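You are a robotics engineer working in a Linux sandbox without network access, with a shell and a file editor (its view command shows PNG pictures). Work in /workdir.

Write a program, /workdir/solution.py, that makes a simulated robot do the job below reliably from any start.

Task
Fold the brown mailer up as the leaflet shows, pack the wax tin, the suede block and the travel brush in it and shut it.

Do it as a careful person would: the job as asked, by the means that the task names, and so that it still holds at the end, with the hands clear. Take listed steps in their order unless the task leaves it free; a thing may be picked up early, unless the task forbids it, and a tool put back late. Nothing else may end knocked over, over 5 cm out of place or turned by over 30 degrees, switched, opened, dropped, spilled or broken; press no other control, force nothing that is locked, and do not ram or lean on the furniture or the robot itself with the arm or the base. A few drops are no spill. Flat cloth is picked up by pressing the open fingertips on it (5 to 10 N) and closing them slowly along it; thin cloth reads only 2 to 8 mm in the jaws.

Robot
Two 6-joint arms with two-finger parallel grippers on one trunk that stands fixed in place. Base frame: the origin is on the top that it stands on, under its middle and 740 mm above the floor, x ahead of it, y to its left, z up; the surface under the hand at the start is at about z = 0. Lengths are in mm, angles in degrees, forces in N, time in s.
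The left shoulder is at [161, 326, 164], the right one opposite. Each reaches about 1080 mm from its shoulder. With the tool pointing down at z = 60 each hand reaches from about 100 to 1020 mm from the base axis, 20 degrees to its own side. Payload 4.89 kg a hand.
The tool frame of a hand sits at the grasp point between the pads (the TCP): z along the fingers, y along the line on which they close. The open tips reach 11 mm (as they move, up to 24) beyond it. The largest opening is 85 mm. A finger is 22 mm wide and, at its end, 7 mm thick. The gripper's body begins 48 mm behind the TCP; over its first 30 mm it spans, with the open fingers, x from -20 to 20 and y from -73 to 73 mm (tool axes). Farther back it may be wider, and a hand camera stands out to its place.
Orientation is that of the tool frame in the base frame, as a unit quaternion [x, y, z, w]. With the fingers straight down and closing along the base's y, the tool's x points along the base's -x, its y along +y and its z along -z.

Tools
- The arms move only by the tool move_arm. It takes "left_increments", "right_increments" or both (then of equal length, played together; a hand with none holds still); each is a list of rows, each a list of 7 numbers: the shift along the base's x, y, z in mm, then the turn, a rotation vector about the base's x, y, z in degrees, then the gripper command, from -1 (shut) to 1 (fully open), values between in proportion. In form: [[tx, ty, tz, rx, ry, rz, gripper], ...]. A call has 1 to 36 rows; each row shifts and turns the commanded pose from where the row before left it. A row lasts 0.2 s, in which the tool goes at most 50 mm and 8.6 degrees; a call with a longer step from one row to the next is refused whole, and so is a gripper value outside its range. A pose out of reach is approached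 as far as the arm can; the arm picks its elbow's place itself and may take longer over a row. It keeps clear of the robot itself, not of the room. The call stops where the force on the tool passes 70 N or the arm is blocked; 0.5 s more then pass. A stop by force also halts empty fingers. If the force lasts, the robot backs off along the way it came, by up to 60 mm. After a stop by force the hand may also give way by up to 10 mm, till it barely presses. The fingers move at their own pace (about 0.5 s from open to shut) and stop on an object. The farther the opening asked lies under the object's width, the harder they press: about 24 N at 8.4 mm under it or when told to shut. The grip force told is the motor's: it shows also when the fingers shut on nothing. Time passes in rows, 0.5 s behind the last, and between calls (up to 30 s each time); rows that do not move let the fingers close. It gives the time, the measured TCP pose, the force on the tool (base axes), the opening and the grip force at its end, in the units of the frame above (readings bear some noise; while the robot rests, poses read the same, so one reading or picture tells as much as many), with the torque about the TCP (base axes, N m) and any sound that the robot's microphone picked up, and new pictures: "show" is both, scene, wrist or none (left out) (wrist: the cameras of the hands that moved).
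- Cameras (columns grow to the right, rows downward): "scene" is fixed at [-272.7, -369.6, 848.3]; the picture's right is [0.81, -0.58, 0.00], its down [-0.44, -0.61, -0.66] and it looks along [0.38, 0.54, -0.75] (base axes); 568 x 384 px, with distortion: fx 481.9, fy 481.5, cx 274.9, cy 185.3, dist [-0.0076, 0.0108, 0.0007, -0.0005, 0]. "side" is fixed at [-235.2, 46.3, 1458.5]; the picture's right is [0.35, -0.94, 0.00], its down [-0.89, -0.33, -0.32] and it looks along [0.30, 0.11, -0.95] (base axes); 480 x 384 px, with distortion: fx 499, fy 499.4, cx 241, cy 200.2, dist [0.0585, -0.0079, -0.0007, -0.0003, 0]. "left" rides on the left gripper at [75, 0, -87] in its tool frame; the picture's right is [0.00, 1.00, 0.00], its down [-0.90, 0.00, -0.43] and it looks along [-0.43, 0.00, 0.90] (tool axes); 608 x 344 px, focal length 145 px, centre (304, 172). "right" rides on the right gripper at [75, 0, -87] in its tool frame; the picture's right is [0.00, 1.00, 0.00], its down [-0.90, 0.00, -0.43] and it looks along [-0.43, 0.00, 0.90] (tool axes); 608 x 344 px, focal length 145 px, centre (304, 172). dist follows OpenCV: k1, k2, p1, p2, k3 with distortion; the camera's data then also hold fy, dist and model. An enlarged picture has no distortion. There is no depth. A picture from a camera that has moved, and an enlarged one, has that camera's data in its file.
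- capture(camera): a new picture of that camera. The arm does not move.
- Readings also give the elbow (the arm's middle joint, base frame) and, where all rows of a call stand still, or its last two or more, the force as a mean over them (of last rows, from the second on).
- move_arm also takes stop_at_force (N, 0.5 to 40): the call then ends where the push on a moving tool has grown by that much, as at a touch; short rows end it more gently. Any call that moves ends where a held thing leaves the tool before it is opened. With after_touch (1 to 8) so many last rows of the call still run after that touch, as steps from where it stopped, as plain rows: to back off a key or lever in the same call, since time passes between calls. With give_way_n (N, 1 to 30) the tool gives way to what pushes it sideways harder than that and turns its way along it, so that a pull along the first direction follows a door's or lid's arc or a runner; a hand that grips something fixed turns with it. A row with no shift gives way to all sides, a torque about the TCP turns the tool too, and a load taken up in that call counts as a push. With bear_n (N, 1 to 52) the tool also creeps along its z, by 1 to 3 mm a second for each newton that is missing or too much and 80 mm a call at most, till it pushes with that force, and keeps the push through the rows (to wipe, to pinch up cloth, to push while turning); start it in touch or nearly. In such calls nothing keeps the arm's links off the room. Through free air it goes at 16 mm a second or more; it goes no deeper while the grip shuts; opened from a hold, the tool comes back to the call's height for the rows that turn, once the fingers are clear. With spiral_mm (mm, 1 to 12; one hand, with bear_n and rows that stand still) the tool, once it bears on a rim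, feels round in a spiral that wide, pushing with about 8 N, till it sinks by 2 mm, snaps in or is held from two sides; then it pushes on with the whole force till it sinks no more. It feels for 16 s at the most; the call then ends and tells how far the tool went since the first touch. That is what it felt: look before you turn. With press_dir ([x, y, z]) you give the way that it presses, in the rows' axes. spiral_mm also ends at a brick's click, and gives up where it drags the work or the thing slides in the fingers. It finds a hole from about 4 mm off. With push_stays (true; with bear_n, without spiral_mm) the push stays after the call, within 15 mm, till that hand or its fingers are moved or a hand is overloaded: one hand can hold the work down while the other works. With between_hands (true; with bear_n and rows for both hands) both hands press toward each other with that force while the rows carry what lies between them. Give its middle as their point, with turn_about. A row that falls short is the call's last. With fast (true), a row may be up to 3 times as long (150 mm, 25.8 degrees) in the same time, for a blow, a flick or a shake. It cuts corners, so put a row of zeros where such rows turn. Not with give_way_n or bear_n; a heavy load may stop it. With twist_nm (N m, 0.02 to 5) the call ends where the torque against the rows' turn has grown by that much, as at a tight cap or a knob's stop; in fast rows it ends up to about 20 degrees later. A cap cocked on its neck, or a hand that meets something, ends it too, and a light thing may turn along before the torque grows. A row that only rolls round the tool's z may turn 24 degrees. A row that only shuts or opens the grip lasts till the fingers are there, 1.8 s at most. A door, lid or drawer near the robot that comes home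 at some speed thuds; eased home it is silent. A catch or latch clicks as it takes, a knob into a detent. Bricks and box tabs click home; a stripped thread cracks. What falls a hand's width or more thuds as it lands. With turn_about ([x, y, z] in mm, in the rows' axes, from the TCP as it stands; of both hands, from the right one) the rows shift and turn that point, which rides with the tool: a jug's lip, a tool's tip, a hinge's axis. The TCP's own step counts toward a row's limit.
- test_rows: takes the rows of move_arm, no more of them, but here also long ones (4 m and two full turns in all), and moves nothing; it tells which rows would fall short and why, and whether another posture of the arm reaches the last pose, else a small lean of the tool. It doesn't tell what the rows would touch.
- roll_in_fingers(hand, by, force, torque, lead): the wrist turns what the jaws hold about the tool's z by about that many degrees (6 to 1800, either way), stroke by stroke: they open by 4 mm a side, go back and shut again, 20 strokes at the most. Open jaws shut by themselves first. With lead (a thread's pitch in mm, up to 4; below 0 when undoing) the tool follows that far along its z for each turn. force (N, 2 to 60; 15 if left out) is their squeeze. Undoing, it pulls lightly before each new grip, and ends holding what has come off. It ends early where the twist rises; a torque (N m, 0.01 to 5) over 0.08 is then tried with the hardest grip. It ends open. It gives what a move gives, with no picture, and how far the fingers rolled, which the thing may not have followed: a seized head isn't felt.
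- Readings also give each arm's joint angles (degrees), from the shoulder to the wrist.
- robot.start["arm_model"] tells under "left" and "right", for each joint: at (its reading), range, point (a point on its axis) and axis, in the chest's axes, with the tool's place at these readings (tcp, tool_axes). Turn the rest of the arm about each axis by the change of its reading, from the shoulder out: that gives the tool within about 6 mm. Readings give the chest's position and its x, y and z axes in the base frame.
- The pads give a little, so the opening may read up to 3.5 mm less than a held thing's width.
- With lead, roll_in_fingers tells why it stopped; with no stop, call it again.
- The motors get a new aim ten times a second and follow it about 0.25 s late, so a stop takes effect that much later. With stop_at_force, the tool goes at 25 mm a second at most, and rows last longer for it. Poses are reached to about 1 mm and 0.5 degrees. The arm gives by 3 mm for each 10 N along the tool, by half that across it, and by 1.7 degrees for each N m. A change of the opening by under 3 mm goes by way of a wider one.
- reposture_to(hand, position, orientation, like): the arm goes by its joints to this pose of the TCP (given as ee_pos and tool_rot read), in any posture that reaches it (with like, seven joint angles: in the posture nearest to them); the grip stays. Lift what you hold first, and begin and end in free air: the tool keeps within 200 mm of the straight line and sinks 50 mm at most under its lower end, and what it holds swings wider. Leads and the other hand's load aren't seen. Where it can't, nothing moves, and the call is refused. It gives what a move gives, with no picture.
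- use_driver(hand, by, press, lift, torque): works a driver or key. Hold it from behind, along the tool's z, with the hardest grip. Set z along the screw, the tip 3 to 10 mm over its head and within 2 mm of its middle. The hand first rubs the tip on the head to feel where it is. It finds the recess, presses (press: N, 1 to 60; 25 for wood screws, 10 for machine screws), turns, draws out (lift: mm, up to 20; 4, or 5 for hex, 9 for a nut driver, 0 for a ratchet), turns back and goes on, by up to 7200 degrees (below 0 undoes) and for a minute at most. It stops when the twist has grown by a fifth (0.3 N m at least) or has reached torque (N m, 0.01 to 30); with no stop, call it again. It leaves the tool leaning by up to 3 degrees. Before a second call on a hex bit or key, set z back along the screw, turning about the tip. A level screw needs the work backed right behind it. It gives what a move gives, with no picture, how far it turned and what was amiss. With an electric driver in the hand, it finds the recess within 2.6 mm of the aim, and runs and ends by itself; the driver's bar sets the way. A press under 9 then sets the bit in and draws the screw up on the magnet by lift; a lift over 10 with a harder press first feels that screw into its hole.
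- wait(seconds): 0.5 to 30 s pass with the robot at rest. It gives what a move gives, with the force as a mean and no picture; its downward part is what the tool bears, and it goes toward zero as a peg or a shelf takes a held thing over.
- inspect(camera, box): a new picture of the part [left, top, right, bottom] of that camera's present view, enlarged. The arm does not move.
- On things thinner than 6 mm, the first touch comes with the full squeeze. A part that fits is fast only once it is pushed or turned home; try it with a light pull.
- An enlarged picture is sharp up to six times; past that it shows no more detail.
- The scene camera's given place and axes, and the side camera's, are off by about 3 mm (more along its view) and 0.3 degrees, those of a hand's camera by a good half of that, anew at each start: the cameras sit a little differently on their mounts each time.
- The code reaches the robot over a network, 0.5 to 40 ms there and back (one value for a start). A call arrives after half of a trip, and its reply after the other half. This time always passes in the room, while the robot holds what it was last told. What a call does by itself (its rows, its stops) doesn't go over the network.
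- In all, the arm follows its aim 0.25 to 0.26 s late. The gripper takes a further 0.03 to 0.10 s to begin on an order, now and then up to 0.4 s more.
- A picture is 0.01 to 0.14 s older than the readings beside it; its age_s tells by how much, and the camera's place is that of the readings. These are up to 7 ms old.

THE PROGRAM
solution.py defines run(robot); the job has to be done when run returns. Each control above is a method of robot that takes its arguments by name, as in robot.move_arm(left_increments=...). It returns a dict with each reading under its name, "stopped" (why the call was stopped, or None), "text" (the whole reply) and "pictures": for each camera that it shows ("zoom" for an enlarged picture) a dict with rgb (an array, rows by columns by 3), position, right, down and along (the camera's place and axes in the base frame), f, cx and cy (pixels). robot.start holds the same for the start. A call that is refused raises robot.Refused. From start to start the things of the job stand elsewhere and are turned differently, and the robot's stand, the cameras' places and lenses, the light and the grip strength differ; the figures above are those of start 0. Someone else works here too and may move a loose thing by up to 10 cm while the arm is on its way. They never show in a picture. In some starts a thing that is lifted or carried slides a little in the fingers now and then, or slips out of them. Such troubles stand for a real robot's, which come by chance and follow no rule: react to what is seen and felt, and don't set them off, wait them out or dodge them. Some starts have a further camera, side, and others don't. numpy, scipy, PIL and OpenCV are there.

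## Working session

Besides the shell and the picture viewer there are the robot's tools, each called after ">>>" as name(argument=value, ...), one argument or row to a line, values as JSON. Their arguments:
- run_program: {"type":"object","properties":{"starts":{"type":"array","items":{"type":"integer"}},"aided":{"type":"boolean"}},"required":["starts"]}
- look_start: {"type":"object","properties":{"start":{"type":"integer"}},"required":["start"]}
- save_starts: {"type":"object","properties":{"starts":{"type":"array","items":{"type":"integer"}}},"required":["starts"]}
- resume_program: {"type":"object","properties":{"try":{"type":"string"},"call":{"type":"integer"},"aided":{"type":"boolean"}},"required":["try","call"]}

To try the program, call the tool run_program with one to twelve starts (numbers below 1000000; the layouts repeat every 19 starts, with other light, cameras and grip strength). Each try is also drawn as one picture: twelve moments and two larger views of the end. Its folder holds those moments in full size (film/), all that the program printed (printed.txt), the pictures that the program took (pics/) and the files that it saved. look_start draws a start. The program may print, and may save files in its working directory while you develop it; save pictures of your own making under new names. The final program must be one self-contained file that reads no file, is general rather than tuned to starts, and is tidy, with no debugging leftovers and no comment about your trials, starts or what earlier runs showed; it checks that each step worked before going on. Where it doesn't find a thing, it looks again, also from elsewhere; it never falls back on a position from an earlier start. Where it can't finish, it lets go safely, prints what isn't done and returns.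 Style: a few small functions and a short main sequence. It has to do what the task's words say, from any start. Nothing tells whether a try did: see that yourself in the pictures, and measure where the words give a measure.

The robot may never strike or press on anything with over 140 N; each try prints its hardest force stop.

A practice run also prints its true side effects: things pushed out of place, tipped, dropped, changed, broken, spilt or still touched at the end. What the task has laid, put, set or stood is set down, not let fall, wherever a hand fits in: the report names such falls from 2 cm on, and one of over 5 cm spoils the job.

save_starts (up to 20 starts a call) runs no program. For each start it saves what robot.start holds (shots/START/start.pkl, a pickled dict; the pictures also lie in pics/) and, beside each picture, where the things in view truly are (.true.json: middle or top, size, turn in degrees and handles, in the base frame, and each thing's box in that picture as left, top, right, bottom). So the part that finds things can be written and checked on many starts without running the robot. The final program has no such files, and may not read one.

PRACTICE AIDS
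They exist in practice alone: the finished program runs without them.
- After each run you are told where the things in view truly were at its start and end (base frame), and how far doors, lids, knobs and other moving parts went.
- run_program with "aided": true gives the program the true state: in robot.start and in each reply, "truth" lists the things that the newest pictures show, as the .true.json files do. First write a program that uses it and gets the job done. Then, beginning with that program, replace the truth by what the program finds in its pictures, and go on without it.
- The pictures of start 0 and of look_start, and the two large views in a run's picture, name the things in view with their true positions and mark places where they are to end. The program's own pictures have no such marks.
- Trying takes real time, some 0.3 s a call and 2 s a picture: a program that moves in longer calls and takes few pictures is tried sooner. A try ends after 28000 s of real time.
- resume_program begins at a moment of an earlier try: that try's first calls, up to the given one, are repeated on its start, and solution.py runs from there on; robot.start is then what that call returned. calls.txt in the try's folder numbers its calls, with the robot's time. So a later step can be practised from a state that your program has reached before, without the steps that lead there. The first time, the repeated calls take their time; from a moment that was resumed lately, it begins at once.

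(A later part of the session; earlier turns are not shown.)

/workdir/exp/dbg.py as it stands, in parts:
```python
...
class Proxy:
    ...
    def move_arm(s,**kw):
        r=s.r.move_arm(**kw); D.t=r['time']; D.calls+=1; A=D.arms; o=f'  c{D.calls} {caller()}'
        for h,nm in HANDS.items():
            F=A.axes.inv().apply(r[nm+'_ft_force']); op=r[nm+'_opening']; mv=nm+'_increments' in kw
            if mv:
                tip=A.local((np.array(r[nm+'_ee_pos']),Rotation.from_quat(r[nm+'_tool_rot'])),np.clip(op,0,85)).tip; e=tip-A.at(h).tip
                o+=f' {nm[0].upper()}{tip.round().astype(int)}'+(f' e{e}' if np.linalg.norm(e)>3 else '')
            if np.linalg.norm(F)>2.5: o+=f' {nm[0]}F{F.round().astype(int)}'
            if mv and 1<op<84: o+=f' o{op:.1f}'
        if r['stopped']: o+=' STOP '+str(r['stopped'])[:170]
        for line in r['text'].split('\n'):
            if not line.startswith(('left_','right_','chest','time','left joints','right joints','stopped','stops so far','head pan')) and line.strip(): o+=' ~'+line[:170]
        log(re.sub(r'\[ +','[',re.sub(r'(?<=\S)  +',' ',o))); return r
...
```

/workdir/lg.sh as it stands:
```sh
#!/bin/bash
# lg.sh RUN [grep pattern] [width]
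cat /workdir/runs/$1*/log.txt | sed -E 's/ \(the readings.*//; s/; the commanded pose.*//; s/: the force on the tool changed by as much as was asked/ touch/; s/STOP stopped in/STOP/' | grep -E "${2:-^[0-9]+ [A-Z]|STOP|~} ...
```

>>> run_program(
  starts=[7,3,8,14,36,17],
  aided=true,
)

```text
start 7: the program ran to its end; ended at 367 s after 176 calls; force stops 0; side effects: none; picture: runs/034_start7/film.png
truly, at the start (base frame, mm): brown mailer middle [145.0, 49.0, 1.0], turned -99.0 degrees; wax tin middle [158.0, -215.0, 9.0], turned 175.0 degrees; brown mailer inside top [149.0, 48.0, 2.0], turned -99.0 degrees; suede block middle [83.0, 279.0, 8.0], turned 0.0 degrees; travel brush middle [4.0, -167.0, 11.0], turned 9.0 degrees; mailer leaflet middle [500.0, 378.0, 133.0], turned -103.0 degrees; brown mailer tuck flap middle [375.0, 12.0, 1.0], turned to -0.0 degrees (shut 90.0, open 0.0); brown mailer right lid wing middle [286.0, -75.0, 1.0], turned to 0.0 degrees (shut 90.0, open 0.0); brown mailer lid middle [301.0, 24.0, 1.0], turned to -0.0 degrees (shut 90.0, open 0.0); brown mailer left lid wing middle [318.0, 123.0, 1.0], turned to 0.0 degrees (shut 90.0, open 0.0); brown mailer right back ear middle [205.0, -66.0, 1.0], turned to 0.0 degrees (shut 90.0, open 0.0); brown mailer back wall middle [224.0, 36.0, 1.0], turned to -0.0 degrees (shut 90.0, open 0.0)
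truly, at the end (base frame, mm): brown mailer middle [249.0, -15.0, 1.0], turned -85.0 degrees; wax tin middle [341.0, -278.0, 9.0], turned -6.0 degrees; brown mailer inside top [253.0, -15.0, 2.0], turned -85.0 degrees; travel brush middle [442.0, -232.0, 11.0], turned -89.0 degrees; brown mailer right lid wing middle [359.0, -107.0, 92.0], turned to 0.3 degrees (shut 90.0, open 0.0); brown mailer left back ear middle [279.0, 72.0, 35.0], turned to 87.3 degrees (shut 90.0, open 0.0); brown mailer left lid wing middle [343.0, 93.0, 92.0], turned to 0.2 degrees (shut 90.0, open 0.0); brown mailer left front ear middle [214.0, 66.0, 31.0], turned to 90.9 degrees (shut 90.0, open 0.0); brown mailer lid middle [351.0, -7.0, 91.0], turned to -32.7 degrees (shut 90.0, open 0.0); brown mailer right back ear middle [292.0, -96.0, 35.0], turned to 87.4 degrees (shut 90.0, open 0.0); brown mailer front wall middle [200.0, -19.0, 32.0], turned to 88.8 degrees (shut 90.0, open 0.0); brown mailer back wall middle [306.0, -10.0, 31.0], turned to 73.2 degrees (shut 90.0, open 0.0); brown mailer right front ear middle [227.0, -98.0, 31.0], turned to 95.4 degrees (shut 90.0, open 0.0); brown mailer right wall top middle [261.0, -165.0, 1.0], turned to -0.0 degrees (shut 90.0, open 0.0); brown mailer tuck flap middle [390.0, -4.0, 150.0], turned to 43.0 degrees (shut 90.0, open 0.0); brown mailer right inner wall middle [263.0, -197.0, 1.0], turned to -0.0 degrees (shut 90.0, open 0.0)
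truly, parts that move: brown mailer tuck flap turns from 90 (shut) to 0 (open) degrees: -0 at the start, -0 to 59.6 on the way, 43 at the end; brown mailer right lid wing turns from 90 (shut) to 0 (open) degrees: 0 at the start, 0 to 0.4 on the way, 0.3 at the end; brown mailer lid turns from 90 (shut) to 0 (open) degrees: -0 at the start, -73.7 to 4.1 on the way, -32.7 at the end; brown mailer left lid wing turns from 90 (shut) to 0 (open) degrees: 0 at the start, 0 to 0.3 on the way, 0.2 at the end; brown mailer right back ear turns from 90 (shut) to 0 (open) degrees: 0 at the start, -20.9 to 145 on the way, 87.4 at the end; brown mailer back wall turns from 90 (shut) to 0 (open) degrees: -0 at the start, -0.1 to 148 on the way, 73.2 at the end; brown mailer left back ear turns from 90 (shut) to 0 (open) degrees: 0 at the start, -20.9 to 144.6 on the way, 87.3 at the end; brown mailer left outer wall turns from 90 (shut) to 0 (open) degrees: -0 at the start, -0 to 0.4 on the way, 0 at the end
Not finished: the back crease stands at 70 instead of 82 degrees

start 3: the program ran to its end; ended at 347 s after 171 calls; force stops 0; side effects: none; picture: runs/034_start3/film.png
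truly, at the start (base frame, mm): brown mailer middle [203.0, 14.0, 1.0], turned -86.0 degrees; wax tin middle [69.0, -250.0, 9.0], turned -54.0 degrees; brown mailer inside top [207.0, 14.0, 2.0], turned -86.0 degrees; suede block middle [81.0, 182.0, 8.0], turned 167.0 degrees; travel brush middle [217.0, -138.0, 13.0], turned 168.0 degrees; brown mailer tuck flap middle [436.0, 29.0, 1.0], turned to -0.0 degrees (shut 90.0, open 0.0); brown mailer left lid wing middle [354.0, 125.0, 1.0], turned to 0.0 degrees (shut 90.0, open 0.0); brown mailer lid middle [361.0, 24.0, 1.0], turned to -0.0 degrees (shut 90.0, open 0.0); mailer leaflet middle [514.0, 441.0, 133.0], turned -81.0 degrees; brown mailer right lid wing middle [368.0, -76.0, 1.0], turned to 0.0 degrees (shut 90.0, open 0.0); brown mailer left back ear middle [274.0, 123.0, 1.0], turned to 0.0 degrees (shut 90.0, open 0.0); brown mailer back wall middle [283.0, 19.0, 1.0], turned to -0.0 degrees (shut 90.0, open 0.0); brown mailer right back ear middle [288.0, -85.0, 1.0], turned to 0.0 degrees (shut 90.0, open 0.0)
truly, at the end (base frame, mm): brown mailer middle [244.0, -17.0, 1.0], turned -88.0 degrees; wax tin middle [69.0, -250.0, 9.0], turned -54.0 degrees; brown mailer inside top [248.0, -17.0, 2.0], turned -88.0 degrees; suede block middle [341.0, 273.0, 8.0], turned 0.0 degrees; travel brush middle [341.0, -302.0, 11.0], turned 90.0 degrees; brown mailer right lid wing middle [350.0, -115.0, 92.0], turned to 0.3 degrees (shut 90.0, open 0.0); brown mailer left back ear middle [278.0, 68.0, 35.0], turned to 87.7 degrees (shut 90.0, open 0.0); brown mailer left front ear middle [215.0, 64.0, 30.0], turned to 92.4 degrees (shut 90.0, open 0.0); brown mailer left lid wing middle [343.0, 86.0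, 91.0], turned to 0.2 degrees (shut 90.0, open 0.0); brown mailer lid middle [346.0, -14.0, 91.0], turned to -33.1 degrees (shut 90.0, open 0.0); brown mailer right back ear middle [283.0, -101.0, 35.0], turned to 86.8 degrees (shut 90.0, open 0.0); brown mailer front wall middle [196.0, -19.0, 32.0], turned to 91.0 degrees (shut 90.0, open 0.0); brown mailer back wall middle [301.0, -16.0, 31.0], turned to 73.5 degrees (shut 90.0, open 0.0); brown mailer right front ear middle [220.0, -100.0, 30.0], turned to 94.6 degrees (shut 90.0, open 0.0); brown mailer tuck flap middle [385.0, -13.0, 150.0], turned to 43.9 degrees (shut 90.0, open 0.0); brown mailer right wall top middle [249.0, -168.0, 1.0], turned to -0.0 degrees (shut 90.0, open 0.0)
truly, parts that move: brown mailer tuck flap turns from 90 (shut) to 0 (open) degrees: -0 at the start, -0 to 59.3 on the way, 43.9 at the end; brown mailer left lid wing turns from 90 (shut) to 0 (open) degrees: 0 at the start, 0 to 0.3 on the way, 0.2 at the end; brown mailer lid turns from 90 (shut) to 0 (open) degrees: -0 at the start, -74.9 to 4.7 on the way, -33.1 at the end; brown mailer right lid wing turns from 90 (shut) to 0 (open) degrees: 0 at the start, 0 to 0.4 on the way, 0.3 at the end; brown mailer left back ear turns from 90 (shut) to 0 (open) degrees: 0 at the start, -23.2 to 146 on the way, 87.7 at the end; brown mailer back wall turns from 90 (shut) to 0 (open) degrees: -0 at the start, -0.1 to 148.9 on the way, 73.5 at the end; brown mailer right back ear turns from 90 (shut) to 0 (open) degrees: 0 at the start, -23.2 to 143 on the way, 86.8 at the end; brown mailer right inner wall turns from 90 (shut) to 0 (open) degrees: 0 at the start, 0 to 0 on the way, 0 at the end
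Not finished: the back crease stands at 72 instead of 82 degrees

start 8: the program ran to its end; ended at 620 s after 371 calls; force stops 1, the hardest at 70 N; side effects: pressed on workroom north with the arm or base; picture: runs/034_start8/film.png
truly, at the start (base frame, mm): brown mailer middle [98.0, -184.0, 1.0], turned -65.0 degrees; wax tin middle [194.0, -340.0, 11.0], turned -7.0 degrees; brown mailer inside top [101.0, -182.0, 2.0], turned -65.0 degrees; suede block middle [241.0, 96.0, 8.0], turned 160.0 degrees; travel brush middle [357.0, -335.0, 11.0], turned 175.0 degrees; mailer leaflet middle [521.0, 217.0, 133.0], turned -77.0 degrees; brown mailer tuck flap middle [310.0, -87.0, 1.0], turned to -0.0 degrees (shut 90.0, open 0.0); brown mailer lid middle [241.0, -118.0, 1.0], turned to -0.0 degrees (shut 90.0, open 0.0); brown mailer right lid wing middle [284.0, -209.0, 1.0], turned to 0.0 degrees (shut 90.0, open 0.0); brown mailer left lid wing middle [200.0, -26.0, 1.0], turned to 0.0 degrees (shut 90.0, open 0.0); brown mailer back wall middle [170.0, -151.0, 1.0], turned to 0.0 degrees (shut 90.0, open 0.0); brown mailer right back ear middle [212.0, -246.0, 1.0], turned to 0.0 degrees (shut 90.0, open 0.0); brown mailer left back ear middle [125.0, -56.0, 1.0], turned to 0.0 degrees (shut 90.0, open 0.0); brown mailer right inner wall middle [174.0, -350.0, 1.0], turned to 0.0 degrees (shut 90.0, open 0.0)
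truly, at the end (base frame, mm): brown mailer middle [236.0, -22.0, 1.0], turned -87.0 degrees; wax tin middle [457.0, -284.0, 9.0], turned -157.0 degrees; brown mailer inside top [240.0, -22.0, 2.0], turned -87.0 degrees; suede block middle [324.0, 269.0, 8.0], turned -2.0 degrees; travel brush middle [357.0, -335.0, 11.0], turned 175.0 degrees; brown mailer right lid wing middle [345.0, -117.0, 93.0], turned to 0.2 degrees (shut 90.0, open 0.0); brown mailer left back ear middle [270.0, 65.0, 36.0], turned to 87.3 degrees (shut 90.0, open 0.0); brown mailer left lid wing middle [334.0, 84.0, 93.0], turned to 0.8 degrees (shut 90.0, open 0.0); brown mailer left front ear middle [204.0, 60.0, 30.0], turned to 91.4 degrees (shut 90.0, open 0.0); brown mailer right back ear middle [279.0, -104.0, 36.0], turned to 86.4 degrees (shut 90.0, open 0.0); brown mailer lid middle [339.0, -16.0, 93.0], turned to -23.8 degrees (shut 90.0, open 0.0); brown mailer front wall middle [187.0, -24.0, 32.0], turned to 89.6 degrees (shut 90.0, open 0.0); brown mailer right front ear middle [212.0, -105.0, 30.0], turned to 95.1 degrees (shut 90.0, open 0.0); brown mailer back wall middle [295.0, -19.0, 30.0], turned to 69.2 degrees (shut 90.0, open 0.0); brown mailer tuck flap middle [373.0, -14.0, 154.0], turned to 41.9 degrees (shut 90.0, open 0.0); brown mailer right wall top middle [243.0, -172.0, 1.0], turned to 0.1 degrees (shut 90.0, open 0.0)
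truly, parts that move: brown mailer tuck flap turns from 90 (shut) to 0 (open) degrees: -0 at the start, -0.4 to 74 on the way, 41.9 at the end; brown mailer lid turns from 90 (shut) to 0 (open) degrees: -0 at the start, -73 to 4.5 on the way, -23.8 at the end; brown mailer right lid wing turns from 90 (shut) to 0 (open) degrees: 0 at the start, 0 to 0.4 on the way, 0.2 at the end; brown mailer left lid wing turns from 90 (shut) to 0 (open) degrees: 0 at the start, 0 to 3.4 on the way, 0.8 at the end; brown mailer back wall turns from 90 (shut) to 0 (open) degrees: 0 at the start, -0.3 to 148 on the way, 69.2 at the end; brown mailer right back ear turns from 90 (shut) to 0 (open) degrees: 0 at the start, -21.3 to 140.8 on the way, 86.4 at the end; brown mailer left back ear turns from 90 (shut) to 0 (open) degrees: 0 at the start, -21.3 to 143.8 on the way, 87.3 at the end; brown mailer right inner wall turns from 90 (shut) to 0 (open) degrees: 0 at the start, 0 to 0.2 on the way, 0.1 at the end
Not finished: the back crease stands at 70 instead of 82 degrees

start 14: the program ran to its end; ended at 347 s after 178 calls; force stops 0; side effects: none; picture: runs/034_start14/film.png
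truly, at the start (base frame, mm): brown mailer middle [154.0, -6.0, 1.0], turned 109.0 degrees; wax tin middle [117.0, 281.0, 9.0], turned -142.0 degrees; brown mailer inside top [150.0, -7.0, 2.0], turned 109.0 degrees; suede block middle [189.0, -296.0, 8.0], turned 42.0 degrees; travel brush middle [212.0, 389.0, 11.0], turned 12.0 degrees; brown mailer left front ear middle [261.0, -80.0, 1.0], turned to -0.0 degrees (shut 90.0, open 0.0); brown mailer front wall middle [229.0, 19.0, 1.0], turned to 0.0 degrees (shut 90.0, open 0.0); brown mailer left outer wall middle [191.0, -117.0, 1.0], turned to -0.0 degrees (shut 90.0, open 0.0); brown mailer right front ear middle [195.0, 118.0, 1.0], turned to -0.0 degrees (shut 90.0, open 0.0); brown mailer left wall top middle [202.0, -148.0, 1.0], turned to -0.0 degrees (shut 90.0, open 0.0); brown mailer left inner wall middle [212.0, -179.0, 1.0], turned to -0.0 degrees (shut 90.0, open 0.0)
truly, at the end (base frame, mm): brown mailer middle [246.0, -15.0, 1.0], turned -93.0 degrees; wax tin middle [117.0, 281.0, 9.0], turned -142.0 degrees; brown mailer inside top [250.0, -15.0, 2.0], turned -93.0 degrees; suede block middle [280.0, -365.0, 8.0], turned 90.0 degrees; travel brush middle [212.0, 389.0, 11.0], turned 12.0 degrees; brown mailer right lid wing middle [343.0, -120.0, 92.0], turned to 0.4 degrees (shut 90.0, open 0.0); brown mailer left back ear middle [287.0, 67.0, 35.0], turned to 89.2 degrees (shut 90.0, open 0.0); brown mailer left lid wing middle [353.0, 81.0, 92.0], turned to 0.3 degrees (shut 90.0, open 0.0); brown mailer left front ear middle [223.0, 68.0, 30.0], turned to 95.8 degrees (shut 90.0, open 0.0); brown mailer lid middle [348.0, -20.0, 91.0], turned to -31.6 degrees (shut 90.0, open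 0.0); brown mailer right back ear middle [279.0, -101.0, 35.0], turned to 87.7 degrees (shut 90.0, open 0.0); brown mailer front wall middle [198.0, -12.0, 32.0], turned to 90.4 degrees (shut 90.0, open 0.0); brown mailer back wall middle [303.0, -18.0, 31.0], turned to 72.8 degrees (shut 90.0, open 0.0); brown mailer right front ear middle [215.0, -96.0, 30.0], turned to 92.6 degrees (shut 90.0, open 0.0); brown mailer right wall top middle [238.0, -165.0, 1.0], turned to -0.0 degrees (shut 90.0, open 0.0); brown mailer tuck flap middle [387.0, -22.0, 150.0], turned to 42.7 degrees (shut 90.0, open 0.0)
truly, parts that move: brown mailer left front ear turns from 90 (shut) to 0 (open) degrees: -0 at the start, -38.5 to 95.9 on the way, 95.8 at the end; brown mailer front wall turns from 90 (shut) to 0 (open) degrees: 0 at the start, 0 to 152.8 on the way, 90.4 at the end; brown mailer left outer wall turns from 90 (shut) to 0 (open) degrees: -0 at the start, -0 to 0.2 on the way, 0 at the end; brown mailer right front ear turns from 90 (shut) to 0 (open) degrees: -0 at the start, -38.5 to 92.8 on the way, 92.6 at the end; brown mailer left wall top turns from 90 (shut) to 0 (open) degrees: -0 at the start, -0 to 0.1 on the way, 0.1 at the end; brown mailer left inner wall turns from 90 (shut) to 0 (open) degrees: -0 at the start, -0 to 0.1 on the way, 0.1 at the end; brown mailer left back ear turns from 90 (shut) to 0 (open) degrees: 0 at the start, -18.8 to 147.6 on the way, 89.2 at the end; brown mailer right outer wall turns from 90 (shut) to 0 (open) degrees: -0 at the start, -0 to 0.4 on the way, 0.1 at the end
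Not finished: the back crease stands at 71 instead of 82 degrees

start 36: the program ran to its end; ended at 526 s after 305 calls; force stops 0; side effects: none; picture: runs/034_start36/film.png
truly, at the start (base frame, mm): brown mailer middle [170.0, -51.0, 1.0], turned -98.0 degrees; wax tin middle [170.0, -331.0, 9.0], turned -122.0 degrees; brown mailer inside top [174.0, -51.0, 2.0], turned -98.0 degrees; suede block middle [19.0, 195.0, 8.0], turned 42.0 degrees; travel brush middle [317.0, -308.0, 11.0], turned 89.0 degrees; brown mailer tuck flap middle [401.0, -85.0, 1.0], turned to -0.0 degrees (shut 90.0, open 0.0); brown mailer lid middle [326.0, -74.0, 1.0], turned to -0.0 degrees (shut 90.0, open 0.0); brown mailer left lid wing middle [342.0, 25.0, 1.0], turned to 0.0 degrees (shut 90.0, open 0.0); brown mailer back wall middle [249.0, -63.0, 1.0], turned to -0.0 degrees (shut 90.0, open 0.0); brown mailer right lid wing middle [312.0, -173.0, 1.0], turned to 0.0 degrees (shut 90.0, open 0.0); brown mailer left back ear middle [262.0, 41.0, 1.0], turned to 0.0 degrees (shut 90.0, open 0.0); brown mailer right back ear middle [232.0, -166.0, 1.0], turned to 0.0 degrees (shut 90.0, open 0.0); brown mailer left outer wall middle [187.0, 65.0, 1.0], turned to -0.0 degrees (shut 90.0, open 0.0); brown mailer left wall top middle [192.0, 98.0, 1.0], turned to -0.0 degrees (shut 90.0, open 0.0); brown mailer right outer wall middle [153.0, -167.0, 1.0], turned to -0.0 degrees (shut 90.0, open 0.0); brown mailer left inner wall middle [197.0, 130.0, 1.0], turned to -0.0 degrees (shut 90.0, open 0.0)
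truly, at the end (base frame, mm): brown mailer middle [245.0, -2.0, 1.0], turned -86.0 degrees; wax tin middle [226.0, -40.0, 11.0], turned -7.0 degrees; brown mailer inside top [249.0, -2.0, 2.0], turned -86.0 degrees; suede block middle [277.0, -18.0, 10.0], turned -85.0 degrees; travel brush middle [246.0, 23.0, 13.0], turned 4.0 degrees; brown mailer left wall top middle [239.0, 81.0, 63.0], turned to 80.1 degrees (shut 90.0, open 0.0); brown mailer right lid wing middle [364.0, -95.0, 80.0], turned to -1.4 degrees (shut 90.0, open 0.0); brown mailer left front ear middle [211.0, 79.0, 31.0], turned to 89.4 degrees (shut 90.0, open 0.0); brown mailer left inner wall middle [239.0, 78.0, 34.0], turned to 99.2 degrees (shut 90.0, open 0.0); brown mailer left outer wall middle [239.0, 84.0, 32.0], turned to 89.6 degrees (shut 90.0, open 0.0); brown mailer right wall top middle [250.0, -86.0, 63.0], turned to 83.7 degrees (shut 90.0, open 0.0); brown mailer left back ear middle [279.0, 84.0, 36.0], turned to 89.3 degrees (shut 90.0, open 0.0); brown mailer front wall middle [196.0, -5.0, 32.0], turned to 89.0 degrees (shut 90.0, open 0.0); brown mailer right back ear middle [289.0, -83.0, 36.0], turned to 89.8 degrees (shut 90.0, open 0.0); brown mailer right outer wall middle [250.0, -88.0, 32.0], turned to 89.6 degrees (shut 90.0, open 0.0); brown mailer right inner wall middle [250.0, -83.0, 33.0], turned to 95.6 degrees (shut 90.0, open 0.0)
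truly, parts that move: brown mailer tuck flap turns from 90 (shut) to 0 (open) degrees: -0 at the start, -0 to 58 on the way, 39.9 at the end; brown mailer lid turns from 90 (shut) to 0 (open) degrees: -0 at the start, -75.4 to 4.5 on the way, -42.3 at the end; brown mailer left lid wing turns from 90 (shut) to 0 (open) degrees: 0 at the start, 0 to 0.3 on the way, 0.2 at the end; brown mailer back wall turns from 90 (shut) to 0 (open) degrees: -0 at the start, -0.1 to 149.8 on the way, 68.9 at the end; brown mailer right lid wing turns from 90 (shut) to 0 (open) degrees: 0 at the start, -2.5 to 0.5 on the way, -1.4 at the end; brown mailer left back ear turns from 90 (shut) to 0 (open) degrees: 0 at the start, -25.7 to 141.4 on the way, 89.3 at the end; brown mailer right back ear turns from 90 (shut) to 0 (open) degrees: 0 at the start, -25.7 to 145.5 on the way, 89.8 at the end; brown mailer left outer wall turns from 90 (shut) to 0 (open) degrees: -0 at the start, -0 to 90.4 on the way, 89.6 at the end
Not finished: the right wing crease stands at -1 instead of 92 degrees

start 17: the program ran to its end; ended at 288 s after 141 calls; force stops 0; side effects: none; picture: runs/034_start17/film.png
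truly, at the start (base frame, mm): brown mailer middle [170.0, -51.0, 1.0], turned -98.0 degrees; wax tin middle [170.0, -331.0, 9.0], turned -122.0 degrees; brown mailer inside top [174.0, -51.0, 2.0], turned -98.0 degrees; suede block middle [19.0, 195.0, 8.0], turned 42.0 degrees; travel brush middle [317.0, -308.0, 11.0], turned 89.0 degrees; brown mailer tuck flap middle [401.0, -85.0, 1.0], turned to -0.0 degrees (shut 90.0, open 0.0); brown mailer left lid wing middle [342.0, 25.0, 1.0], turned to 0.0 degrees (shut 90.0, open 0.0); brown mailer lid middle [326.0, -74.0, 1.0], turned to -0.0 degrees (shut 90.0, open 0.0); brown mailer left back ear middle [262.0, 41.0, 1.0], turned to 0.0 degrees (shut 90.0, open 0.0); brown mailer right lid wing middle [312.0, -173.0, 1.0], turned to 0.0 degrees (shut 90.0, open 0.0); brown mailer back wall middle [249.0, -62.0, 1.0], turned to -0.0 degrees (shut 90.0, open 0.0); brown mailer right back ear middle [232.0, -166.0, 1.0], turned to 0.0 degrees (shut 90.0, open 0.0); brown mailer left outer wall middle [187.0, 65.0, 1.0], turned to -0.0 degrees (shut 90.0, open 0.0); brown mailer left wall top middle [192.0, 98.0, 1.0], turned to -0.0 degrees (shut 90.0, open 0.0); brown mailer left inner wall middle [197.0, 130.0, 1.0], turned to -0.0 degrees (shut 90.0, open 0.0); brown mailer right outer wall middle [153.0, -167.0, 1.0], turned to -0.0 degrees (shut 90.0, open 0.0)
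truly, at the end (base frame, mm): brown mailer middle [245.0, -16.0, 1.0], turned -87.0 degrees; wax tin middle [418.0, -238.0, 9.0], turned 90.0 degrees; brown mailer inside top [249.0, -16.0, 2.0], turned -87.0 degrees; suede block middle [19.0, 195.0, 8.0], turned 42.0 degrees; travel brush middle [317.0, -308.0, 11.0], turned 89.0 degrees; brown mailer right lid wing middle [352.0, -111.0, 91.0], turned to 0.3 degrees (shut 90.0, open 0.0); brown mailer left back ear middle [278.0, 71.0, 35.0], turned to 86.3 degrees (shut 90.0, open 0.0); brown mailer left lid wing middle [343.0, 89.0, 91.0], turned to 0.2 degrees (shut 90.0, open 0.0); brown mailer left front ear middle [214.0, 65.0, 30.0], turned to 93.0 degrees (shut 90.0, open 0.0); brown mailer lid middle [348.0, -11.0, 91.0], turned to -32.2 degrees (shut 90.0, open 0.0); brown mailer right back ear middle [286.0, -99.0, 35.0], turned to 86.4 degrees (shut 90.0, open 0.0); brown mailer front wall middle [196.0, -18.0, 32.0], turned to 89.7 degrees (shut 90.0, open 0.0); brown mailer back wall middle [303.0, -13.0, 31.0], turned to 72.8 degrees (shut 90.0, open 0.0); brown mailer right front ear middle [221.0, -98.0, 30.0], turned to 95.1 degrees (shut 90.0, open 0.0); brown mailer tuck flap middle [386.0, -9.0, 150.0], turned to 43.5 degrees (shut 90.0, open 0.0); brown mailer right wall top middle [252.0, -166.0, 1.0], turned to -0.0 degrees (shut 90.0, open 0.0)
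truly, parts that move: brown mailer tuck flap turns from 90 (shut) to 0 (open) degrees: -0 at the start, -0 to 58.3 on the way, 43.5 at the end; brown mailer left lid wing turns from 90 (shut) to 0 (open) degrees: 0 at the start, 0 to 0.2 on the way, 0.2 at the end; brown mailer lid turns from 90 (shut) to 0 (open) degrees: -0 at the start, -72.8 to 4 on the way, -32.2 at the end; brown mailer left back ear turns from 90 (shut) to 0 (open) degrees: 0 at the start, -18.6 to 144.7 on the way, 86.3 at the end; brown mailer right lid wing turns from 90 (shut) to 0 (open) degrees: 0 at the start, 0 to 0.4 on the way, 0.3 at the end; brown mailer back wall turns from 90 (shut) to 0 (open) degrees: -0 at the start, -0.1 to 146.9 on the way, 72.8 at the end; brown mailer right back ear turns from 90 (shut) to 0 (open) degrees: 0 at the start, -18.6 to 142.9 on the way, 86.4 at the end; brown mailer left outer wall turns from 90 (shut) to 0 (open) degrees: -0 at the start, -0 to 0.1 on the way, 0 at the end
Not finished: the back crease stands at 72 instead of 82 degrees
```

```bash
cd /workdir; ./lg.sh 034_start8 'FAIL|STOP|~|SEE' 150 | grep -v touch | sed -E 's/ [0-9.]+s / /; s/:[0-9]+</</' | awk '$1<440' | tail -32; grep -c FAIL runs/034*/log.txt
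```

```text
403   c258 fold_back_wall<fold lF[-1 0 7] R[51 171 35] e[21. 162.2 -150.7] rF[2 3 1] o2.3 STOP row 8 (right hand): the arm was blocked (forearm on
403 FAILED fold_back_wall<fold stopped in row 8 (right hand): the arm was blocked (forearm on something outside)
404   c259 let_go<fold L[-10 -25 45] ~the right forearm leant on something, up to 68 N ~hardest press of base, trunk or arm so far: 271 N
405   c260 let_go<fold R[51 170 35] o20.0 ~the right forearm leant on something, up to 44 N ~hardest press of base, trunk or arm so far: 271 N
406   c261 let_go<fold R[51 169 35] e[2.3 -28. -35.8] o20.0 STOP row 2 (right hand): the arm was blocked (forearm on something outside)
406 FAILED let_go<fold stopped in row 2 (right hand): the arm was blocked (forearm on something outside)
407   c262 let_go<fold L[-11 -27 131] ~the right forearm leant on something, up to 7 N ~hardest press of base, trunk or arm so far: 271 N
408   c263 let_go<fold R[50 168 131] o20.0 ~hardest press of base, trunk or arm so far: 271 N
408 SEE fold<fold_tray p264 [274 -14 -67] 272/357 err[-1.  -0.1 -0. ] back=41(38) lid=-29(-25) tuck=44(42) Lbe=-12(0) Rbe=-7
412   c266 stand_by<grab_raised_tuck L[-215 165 281] ~hardest press of base, trunk or arm so far: 271 N
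416   c267 grab_raised_tuck<fetch_blank R[29 232 130] o69.9 ~hardest press of base, trunk or arm so far: 271 N
416 SEE grab_raised_tuck<fetch_blank p268 [273 -15 -66] 278/387 err[-0.5 -1.   0.3] back=38(38) lid=-25(-25) tuck=41(42) Lbe=-12(0)
419   c270 close_on<grab_raised_tuck R[32 199 80] o1.9 ~hardest press of base, trunk or arm so far: 271 N
420   c271 drag<fetch_blank R[32 200 79] o1.9 ~hardest press of base, trunk or arm so far: 271 N
420   c272 drag<fetch_blank R[32 200 79] o1.9 ~hardest press of base, trunk or arm so far: 271 N
421   c273 drag<fetch_blank R[32 200 79] o1.9 ~hardest press of base, trunk or arm so far: 271 N
422   c274 drag<fetch_blank R[32 200 79] o1.9 ~hardest press of base, trunk or arm so far: 271 N
423   c275 drag<fetch_blank R[32 200 79] o1.9 ~hardest press of base, trunk or arm so far: 271 N
423   c276 drag<fetch_blank R[32 200 79] o1.9 ~hardest press of base, trunk or arm so far: 271 N
424   c277 drag<fetch_blank R[32 200 79] o1.9 ~hardest press of base, trunk or arm so far: 271 N
425   c278 drag<fetch_blank R[44 189 78] o1.9 ~hardest press of base, trunk or arm so far: 271 N
426   c279 drag<fetch_blank R[56 178 78] o1.9 ~hardest press of base, trunk or arm so far: 271 N
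426   c280 drag<fetch_blank R[67 167 79] o1.9 ~hardest press of base, trunk or arm so far: 271 N
427   c281 drag<fetch_blank R[78 153 78] o1.9 ~hardest press of base, trunk or arm so far: 271 N
428   c282 drag<fetch_blank R[88 140 79] o1.9 ~hardest press of base, trunk or arm so far: 271 N
429   c283 drag<fetch_blank R[98 126 79] o1.9 ~hardest press of base, trunk or arm so far: 271 N
429 SEE drag<fetch_blank p284 [228 -23 -90] 250/354 err[-0.5 -0.3  0.1] Lbe=-12(0)
433   c286 fold_back_wall<fold L[1 -25 49] ~hardest press of base, trunk or arm so far: 271 N
433 SEE fold_back_wall<fold p287 [229 -22 -90] 262/313 err[-1.2  0.1 -0. ] Lbe=-12(0)
434   c289 press<fold_back_wall L[1 -26 10] ~hardest press of base, trunk or arm so far: 271 N
435   c290 press<fold_back_wall L[-1 -24 4] e[-0.8 -0.1 10.5] lF[-4 -1 28] ~hardest press of base, trunk or arm so far: 271 N
436   c291 bear<press L[-1 -24 4] e[-0.7 -0. 13.9] lF[-2 -6 34] ~hardest press of base, trunk or arm so far: 271 N
runs/034_start14/log.txt:1
runs/034_start17/log.txt:1
runs/034_start3/log.txt:1
runs/034_start36/log.txt:1
runs/034_start7/log.txt:1
runs/034_start8/log.txt:10
```

```bash
cd /workdir && sed -i "s/'stops so far','head pan'/'stops so far','head pan','hardest press'/" exp/dbg.py && sed -i "s/| sed -E 's/| sed -E 's\/ ~hardest press.*\/\/; s\/:[0-9]+<\/<\/; s\/ [0-9.]+s \/ \/; s/" lg.sh && ./lg.sh 034_start8 'FAIL|STOP|~|SEE' 150 | grep -v touch | awk '$1<403 && $1>70' | cut -c1-135; cat runs/034_start8/printed.txt | tail -3 | cut -c1-300
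```

```text
75 SEE look_down<set_down p32 [97 -182 294] 138/139 err[-1.2 -0.1 -0.5]
93 SEE grab_flap<fetch_blank p37 [96 -182 295] 169/188 err[-1.9 -0.9 -0.2]
98 SEE lift_flap<grab_flap p43 [96 -182 295] 140/146 err[-1.9 -0.8  0.3] tuck=0(-0)
106 SEE lift_flap<grab_flap p50 [96 -182 294] 142/149 err[-1.7 -0.8  0.2] tuck=0(-0)
114 SEE lift_flap<grab_flap p57 [96 -182 294] 140/146 err[-1.5 -0.8  0.1] tuck=0(-0)
122 SEE lift_flap<grab_flap p64 [95 -182 294] 137/147 err[-2.6 -0.8  0.1] tuck=0(-0)
131 SEE lift_flap<grab_flap p71 [95 -182 294] 140/151 err[-2.1 -0.5 -0.1] tuck=0(-0)
140 SEE lift_flap<grab_flap p78 [95 -182 294] 138/146 err[-2.4 -0.6 -0.1] tuck=0(-0)
140 FAILED lift_flap<grab_flap the tuck flap would not lift
145 SEE fetch_blank<fold_back_wall p84 [93 -178 294] 209/253 err[-1.6 -1.1  0.2] tuck=1(-0)
170 SEE grab_flap<fetch_blank p91 [94 -178 294] 172/190 err[-1.9 -0.9  0.2]
174 SEE lift_flap<grab_flap p97 [94 -178 294] 138/150 err[-2.7 -0.6  0.2] tuck=0(-0)
182 SEE lift_flap<grab_flap p104 [94 -178 295] 141/150 err[-2.5 -0.8  0.3] tuck=0(-0)
191 SEE lift_flap<grab_flap p111 [94 -179 294] 144/151 err[-1.6 -0.6  0.1] tuck=1(0)
199 SEE lift_flap<grab_flap p118 [94 -179 294] 135/140 err[-1.8  0.1 -0. ] tuck=29(29)
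226 SEE drag<fetch_blank p137 [229 -23 -90] 300/366 err[-1.3  1.5 -0.3]
230 SEE fold_back_wall<fold p140 [227 -23 -90] 318/329 err[-0.9  0.  -0. ]
254 SEE fold<fold_tray p151 [227 -24 -90] 212/224 err[-0.7  0.1 -0.1] back=2(72) lid=-36(-32) tuck=1(36) Lbe=-10(-8) Rbe=-0(-8)
274 SEE grab_flap<fetch_blank p157 [231 -26 -90] 21/34 err[  1.2 -11.8  -0.3] back=2(66) tuck=1(37)
278 SEE lift_flap<grab_flap p162 [228 -23 -91] 27/36 err[ -2.7 -25.1  -1. ] back=2(65) lid=-36(0) tuck=24(42) Lbe=-10(0)
303 SEE drag<fetch_blank p181 [225 -26 -91] 47/127 err[  2.1 -21.4  -1.5] back=2(65) lid=-36(-8) Lbe=-10(-1)
307 SEE fold_back_wall<fold p184 [317 59 -77] 16/40 err[-64.4  90.7  12.3] back=2(50) tuck=58(74)
314   c189 fold_back_wall<fold lF[0 0 4] R[30 213 29] e[-0.2 204.2 -156.7] rF[0 -4 2] STOP row 12 (right hand): the held thing left the
315   c190 fold_back_wall<fold L[1 -19 5] e[1.2 5.4 14.4] lF[-1 1 4] R[30 212 38] e[0.2 203.2 -147.8] STOP row 2 (right hand): the arm 
315 FAILED fold_back_wall<fold stopped in row 2 (right hand): the arm was blocked (forearm on something outside)
317   c192 let_go<fold R[30 212 40] e[0.4 -19.1 -38.2] STOP row 2 (right hand): the arm was blocked (forearm on something outside)
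317 FAILED let_go<fold stopped in row 2 (right hand): the arm was blocked (forearm on something outside)
319   c194 let_go<fold R[30 213 132] ~the right forearm leant on something, up to 31 N
319 SEE fold<fold_tray p195 [295 -36 -56] 91/217 err[ 5.1 -4.2  1.7] back=19(53) lid=-36(-23) tuck=59(30) Lbe=-11(-1) Rbe=-13
325   c197 stand_by<pick L[-209 197 280] e[2.6 -1.6 -0.1] ~the right forearm leant on something, up to 80 N
327   c198 pick<handle R[31 247 353] e[-223.6 242.8 289.8] ~right hand out of reach, approached as far as the arm can: row 6 (row 6: jo
327 FAILED pick<handle out of reach
339 SEE look_down<set_down p206 [293 -38 -56] 96/195 err[ 5.2 -6.3  1.3] back=19(53) Rbe=-13(-1)
347 SEE look_down<set_down p211 [293 -38 -56] 86/184 err[ 5.2 -6.5  1.2] back=19(53) Rbe=-13(-1)
355   c213 grab_raised_tuck<fetch_blank R[28 243 103] e[-1.8 1.5 38.5] o70.4 STOP row 30 (right hand): the force on the tool passed its
355 FAILED grab_raised_tuck<fetch_blank stopped in row 30 (right hand): the force on the tool passed its limit at 70 N
357 SEE fetch_blank<fold_back_wall p216 [294 -37 -56] 136/237 err[ 5.6 -2.1  1.6] back=19(53) lid=-36(-23) tuck=37(30) Lbe=-11(-1) Rbe=
362 SEE grab_raised_tuck<fetch_blank p219 [294 -37 -56] 136/231 err[ 5.4 -2.6  1.5] back=18(53) lid=-30(-23) tuck=36(30) Lbe=-11(-1) Rb
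365   c221 close_on<grab_raised_tuck R[29 207 22] e[-1.2 -3.8 4.8] rF[0 -7 16] o5.8 ~the right wrist leant on something, up to 7 N
365 FAILED check_pinch<close_on the flap is not in the jaws
367   c222 let_go<fetch_blank R[29 208 28] e[-1. -3.3 10. ] o23.7 ~the right wrist leant on something, up to 5 N
369   c224 let_go<fetch_blank L[-210 197 280] ~the right wrist leant on something, up to 4 N
370 SEE fetch_blank<fold_back_wall p226 [282 -45 -56] 140/220 err[-0.1 -8.5  0.2] back=18(55) tuck=40(42) Lbe=-11(-2) Rbe=-13(-2)
372   c228 grab_raised_tuck<fetch_blank R[30 245 305] e[-0.4 0.8 233.8] o23.7 ~right hand out of reach, approached as far as the arm ca
372 FAILED grab_raised_tuck<fetch_blank out of reach
374 SEE fetch_blank<fold_back_wall p231 [282 -44 -56] 155/266 err[-0.2 -7.6  0.2] back=18(55) tuck=38(42) Lbe=-11(-2)
378 SEE grab_raised_tuck<fetch_blank p234 [282 -45 -56] 149/228 err[-0.4 -8.9  0.1] back=15(55) lid=-23(-24) tuck=41(42) Lbe=-11(-2) Rb
391 SEE drag<fetch_blank p250 [226 -22 -90] 107/181 err[-0.6 -9.9  0.1] back=15(56) tuck=41(66) Lbe=-11(-1) Rbe=-13(-1)
395 SEE fold_back_wall<fold p253 [309 71 -82] 23/52 err[-81.8  89.6   8.2] back=15(41) tuck=41(66)
Not finished: the back crease stands at 70 instead of 82 degrees
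```

```bash
cd /workdir; wc src/*.py; cat src/a_motion.py
```

```text
  192   877  7798 src/a_motion.py
   94   780  5358 src/b_room.py
  175  1309  9514 src/b_see.py
   89   623  4563 src/b_spot.py
  119   773  6392 src/b_track.py
  286  1878 13698 src/c_fold.py
  158   920  7576 src/d_pack.py
   92   698  4984 src/e_close.py
  112   573  4841 src/f_main.py
 1317  8431 64724 total
import re
import numpy as np
import cv2
from collections import namedtuple
from contextlib import suppress
from scipy.spatial.transform import Rotation

HANDS = {-1: "left", 1: "right"}
PAN_X, PAN_Y = 60.0, 420.0
CARD = 1.5


class Failed(Exception):
    """A step that could not be done."""


def vec(*values):
    return np.array(values, float)


def unit(degrees):
    return vec(np.cos(np.radians(degrees)), np.sin(np.radians(degrees)))


def wrap(degrees, period=360):
    return (degrees + period / 2) % period - period / 2


def spin(x=0.0, y=0.0, z=0.0):
    return Rotation.from_rotvec(np.radians([x, y, z]))


def tip_reach(opening):
    """How far the fingertips stand beyond the tool's centre point."""
    return np.sqrt(57.5 ** 2 - (opening / 2 - 5.5) ** 2) - 33.1


def down(camera, lean_x=0.0, lean_y=0.0):
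    """Fingers down, the camera toward that bearing, the wrist leaning toward +x and +y."""
    return spin(y=lean_x) * spin(x=-lean_y) * spin(z=camera) * spin(x=180)


def bearing(v):
    return np.degrees(np.arctan2(v[1], v[0]))


def pan_axis(hand):
    return vec(PAN_X, -hand * PAN_Y)


def stretch(hand, wrist):
    """The bearing in which that arm stretches to have its wrist there. The hand's camera cannot swing through it."""
    reach = wrist[:2] - pan_axis(hand)
    return bearing(reach) - hand * np.degrees(np.arcsin(min(1, 133.3 / np.linalg.norm(reach))))


# A waypoint: the point between the fingertips, the tool's turn, the opening, and mm per row to get there.
Way = namedtuple("Way", "tip turn opening pace", defaults=(None, None, 45.0))


def along(way, distance, **changes):
    """The waypoint moved along its own fingers."""
    return way._replace(tip=way.tip + way.turn.apply([0, 0, distance]), **changes)


def above(way, height, **changes):
    return way._replace(tip=way.tip + [0, 0, height], **changes)


class Arms:
    """Moves the hands (-1 left, 1 right) along waypoints given in a frame on the table."""

    def __init__(self, robot):
        self.robot, self.reading = robot, robot.start
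        self.origin, self.axes, self.standing = vec(0, 0, 0), spin(), []
        self.opening = {h: float(np.clip(self.read(h, "opening"), 0, 85)) for h in HANDS}
        self.aim = {h: self.measured(h) for h in HANDS}

    def read(self, hand, name):
        return np.array(self.reading[f"{HANDS[hand]}_{name}"], float)

    def measured(self, hand):
        return self.read(hand, "ee_pos"), Rotation.from_quat(self.read(hand, "tool_rot"))

    def set_frame(self, x, y, yaw):
        self.origin, self.axes = vec(x, y, self.origin[2]), spin(z=yaw)

    def force(self, hand):
        return self.axes.inv().apply(self.read(hand, "ft_force"))

    def heard(self, sound):
        return sound in self.reading["text"]

    def stretch_way(self, hand):
        """The level direction in which that arm stretches out."""
        return self.axes.inv().apply([*unit(stretch(hand, self.aim[hand][0])), 0])[:2]

    def to_base(self, way):
        return way._replace(tip=self.origin + self.axes.apply(way.tip), turn=self.axes * way.turn)

    def from_base(self, way):
        return way._replace(tip=self.axes.inv().apply(way.tip - self.origin), turn=self.axes.inv() * way.turn)

    def local(self, pose, opening):
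        tip = pose[0] + pose[1].apply([0, 0, tip_reach(opening)])
        return self.from_base(Way(tip, pose[1], opening))

    def at(self, hand):
        return self.local(self.aim[hand], self.opening[hand])

    def felt(self, hand):
        return self.local(self.measured(hand), float(np.clip(self.read(hand, "opening"), 0, 85)))

    def trust_reading(self, *hands):
        """In free air, count from where the hand really is, which cancels the arm's sag."""
        for hand in hands:
            self.aim[hand] = self.measured(hand)

    def poses(self, hand, ways):
        """One tool pose and opening for each row along the waypoints."""
        here, out = self.at(hand), []
        for way in ways:
            if way.tip is None and way.opening is not None:
                way = along(here, tip_reach(way.opening) - tip_reach(here.opening), opening=way.opening)
            way = Way(*(old if new is None else new for old, new in zip(here, way)))
            shift, turn = np.subtract(way.tip, here.tip), (way.turn * here.turn.inv()).as_rotvec()
            sweep = np.degrees(np.linalg.norm(turn))
            count = max(np.linalg.norm(shift) / way.pace, sweep / min(8.0, way.pace), 1.0)
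            for part in np.linspace(0, 1, int(np.ceil(count - 1e-6)) + 1)[1:]:
                opening = here.opening + part * (way.opening - here.opening)
                tip, tool, *_ = eased(hand, self.to_base(Way(here.tip + part * shift, Rotation.from_rotvec(part * turn) * here.turn)))
                out.append((tip - tool.apply([0, 0, tip_reach(opening)]), tool, opening))
            here = way
        return out

    def move(self, paths, **options):
        """Plays each hand's waypoints together. Where something slips from the fingers it goes on; the caller checks its grip."""
        plans = {h: self.poses(h, ways) for h, ways in paths.items()}
        resting = {h: [(*self.aim[h], self.opening[h])] for h in HANDS if h not in plans}
        first, length, stops = 0, max(map(len, plans.values())), 0
        while first < length:
            steps = range(first, min(first + 36, length))
            rows = {f"{HANDS[h]}_increments": [self.row(h, *plan[min(i, len(plan) - 1)]) for i in steps] for h, plan in plans.items()}
            self.reading = self.robot.move_arm(**rows, **options)
            stop = self.reading["stopped"] or "out of reach" * ("out of reach" in self.reading["text"])
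            if not stop:
                first += 36
                continue
            stops, row = stops + 1, re.search(r"row (\d+)", stop)
            first += int(row.group(1)) - 1 if row else 0
            self.opening.update({h: plan[min(first, len(plan) - 1)][2] for h, plan in plans.items()})
            self.trust_reading(*HANDS)
            if "stop_at_force" in options:
                return
            if stops > 3 or "left the tool" not in stop:
                raise Failed(stop)
            plans.update(resting)

    def row(self, hand, place, tool, opening):
        """The next row for move_arm, shortened to what a row may do."""
        shift, turn = place - self.aim[hand][0], np.degrees((tool * self.aim[hand][1].inv()).as_rotvec())
        part = min(1.0, 49.9 / (np.linalg.norm(shift) + 1e-9), 8.55 / (np.linalg.norm(turn) + 1e-9))
        self.aim[hand], self.opening[hand] = (self.aim[hand][0] + part * shift, spin(*part * turn) * self.aim[hand][1]), opening
        return [float(v) for v in (*part * shift, *part * turn, np.clip(opening / 42.5 - 1, -1, 1))]

    def go(self, hand, *ways, **options):
        return self.move({hand: ways}, **options)


def pause(seconds):
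    return [Way(None)] * round(seconds / 0.2)


def rise(arms, height, *hands):
    """Lifts the hands straight up, if they are lower than that."""
    arms.move({h: [Way(vec(*arms.at(h).tip[:2], max(height, arms.at(h).tip[2])))] for h in hands})


def let_go(arms):
    """Sets down or frees whatever the hands hold, and lifts them off the work."""
    for hand in HANDS:
        width = float(arms.read(hand, "opening"))
        with suppress(Failed):
            if width > arms.opening[hand] + 1:
                if width > 18:
                    arms.go(hand, Way(arms.at(hand).tip * [1, 1, 0], pace=5), stop_at_force=5)
                arms.go(hand, Way(None, opening=min(85, width + 18)), *pause(0.4))
            if arms.at(hand).tip[2] < 100:
                arms.go(hand, along(arms.at(hand), -45, pace=15))
    for hand in HANDS:
        with suppress(Failed):
            rise(arms, 130, hand)
```

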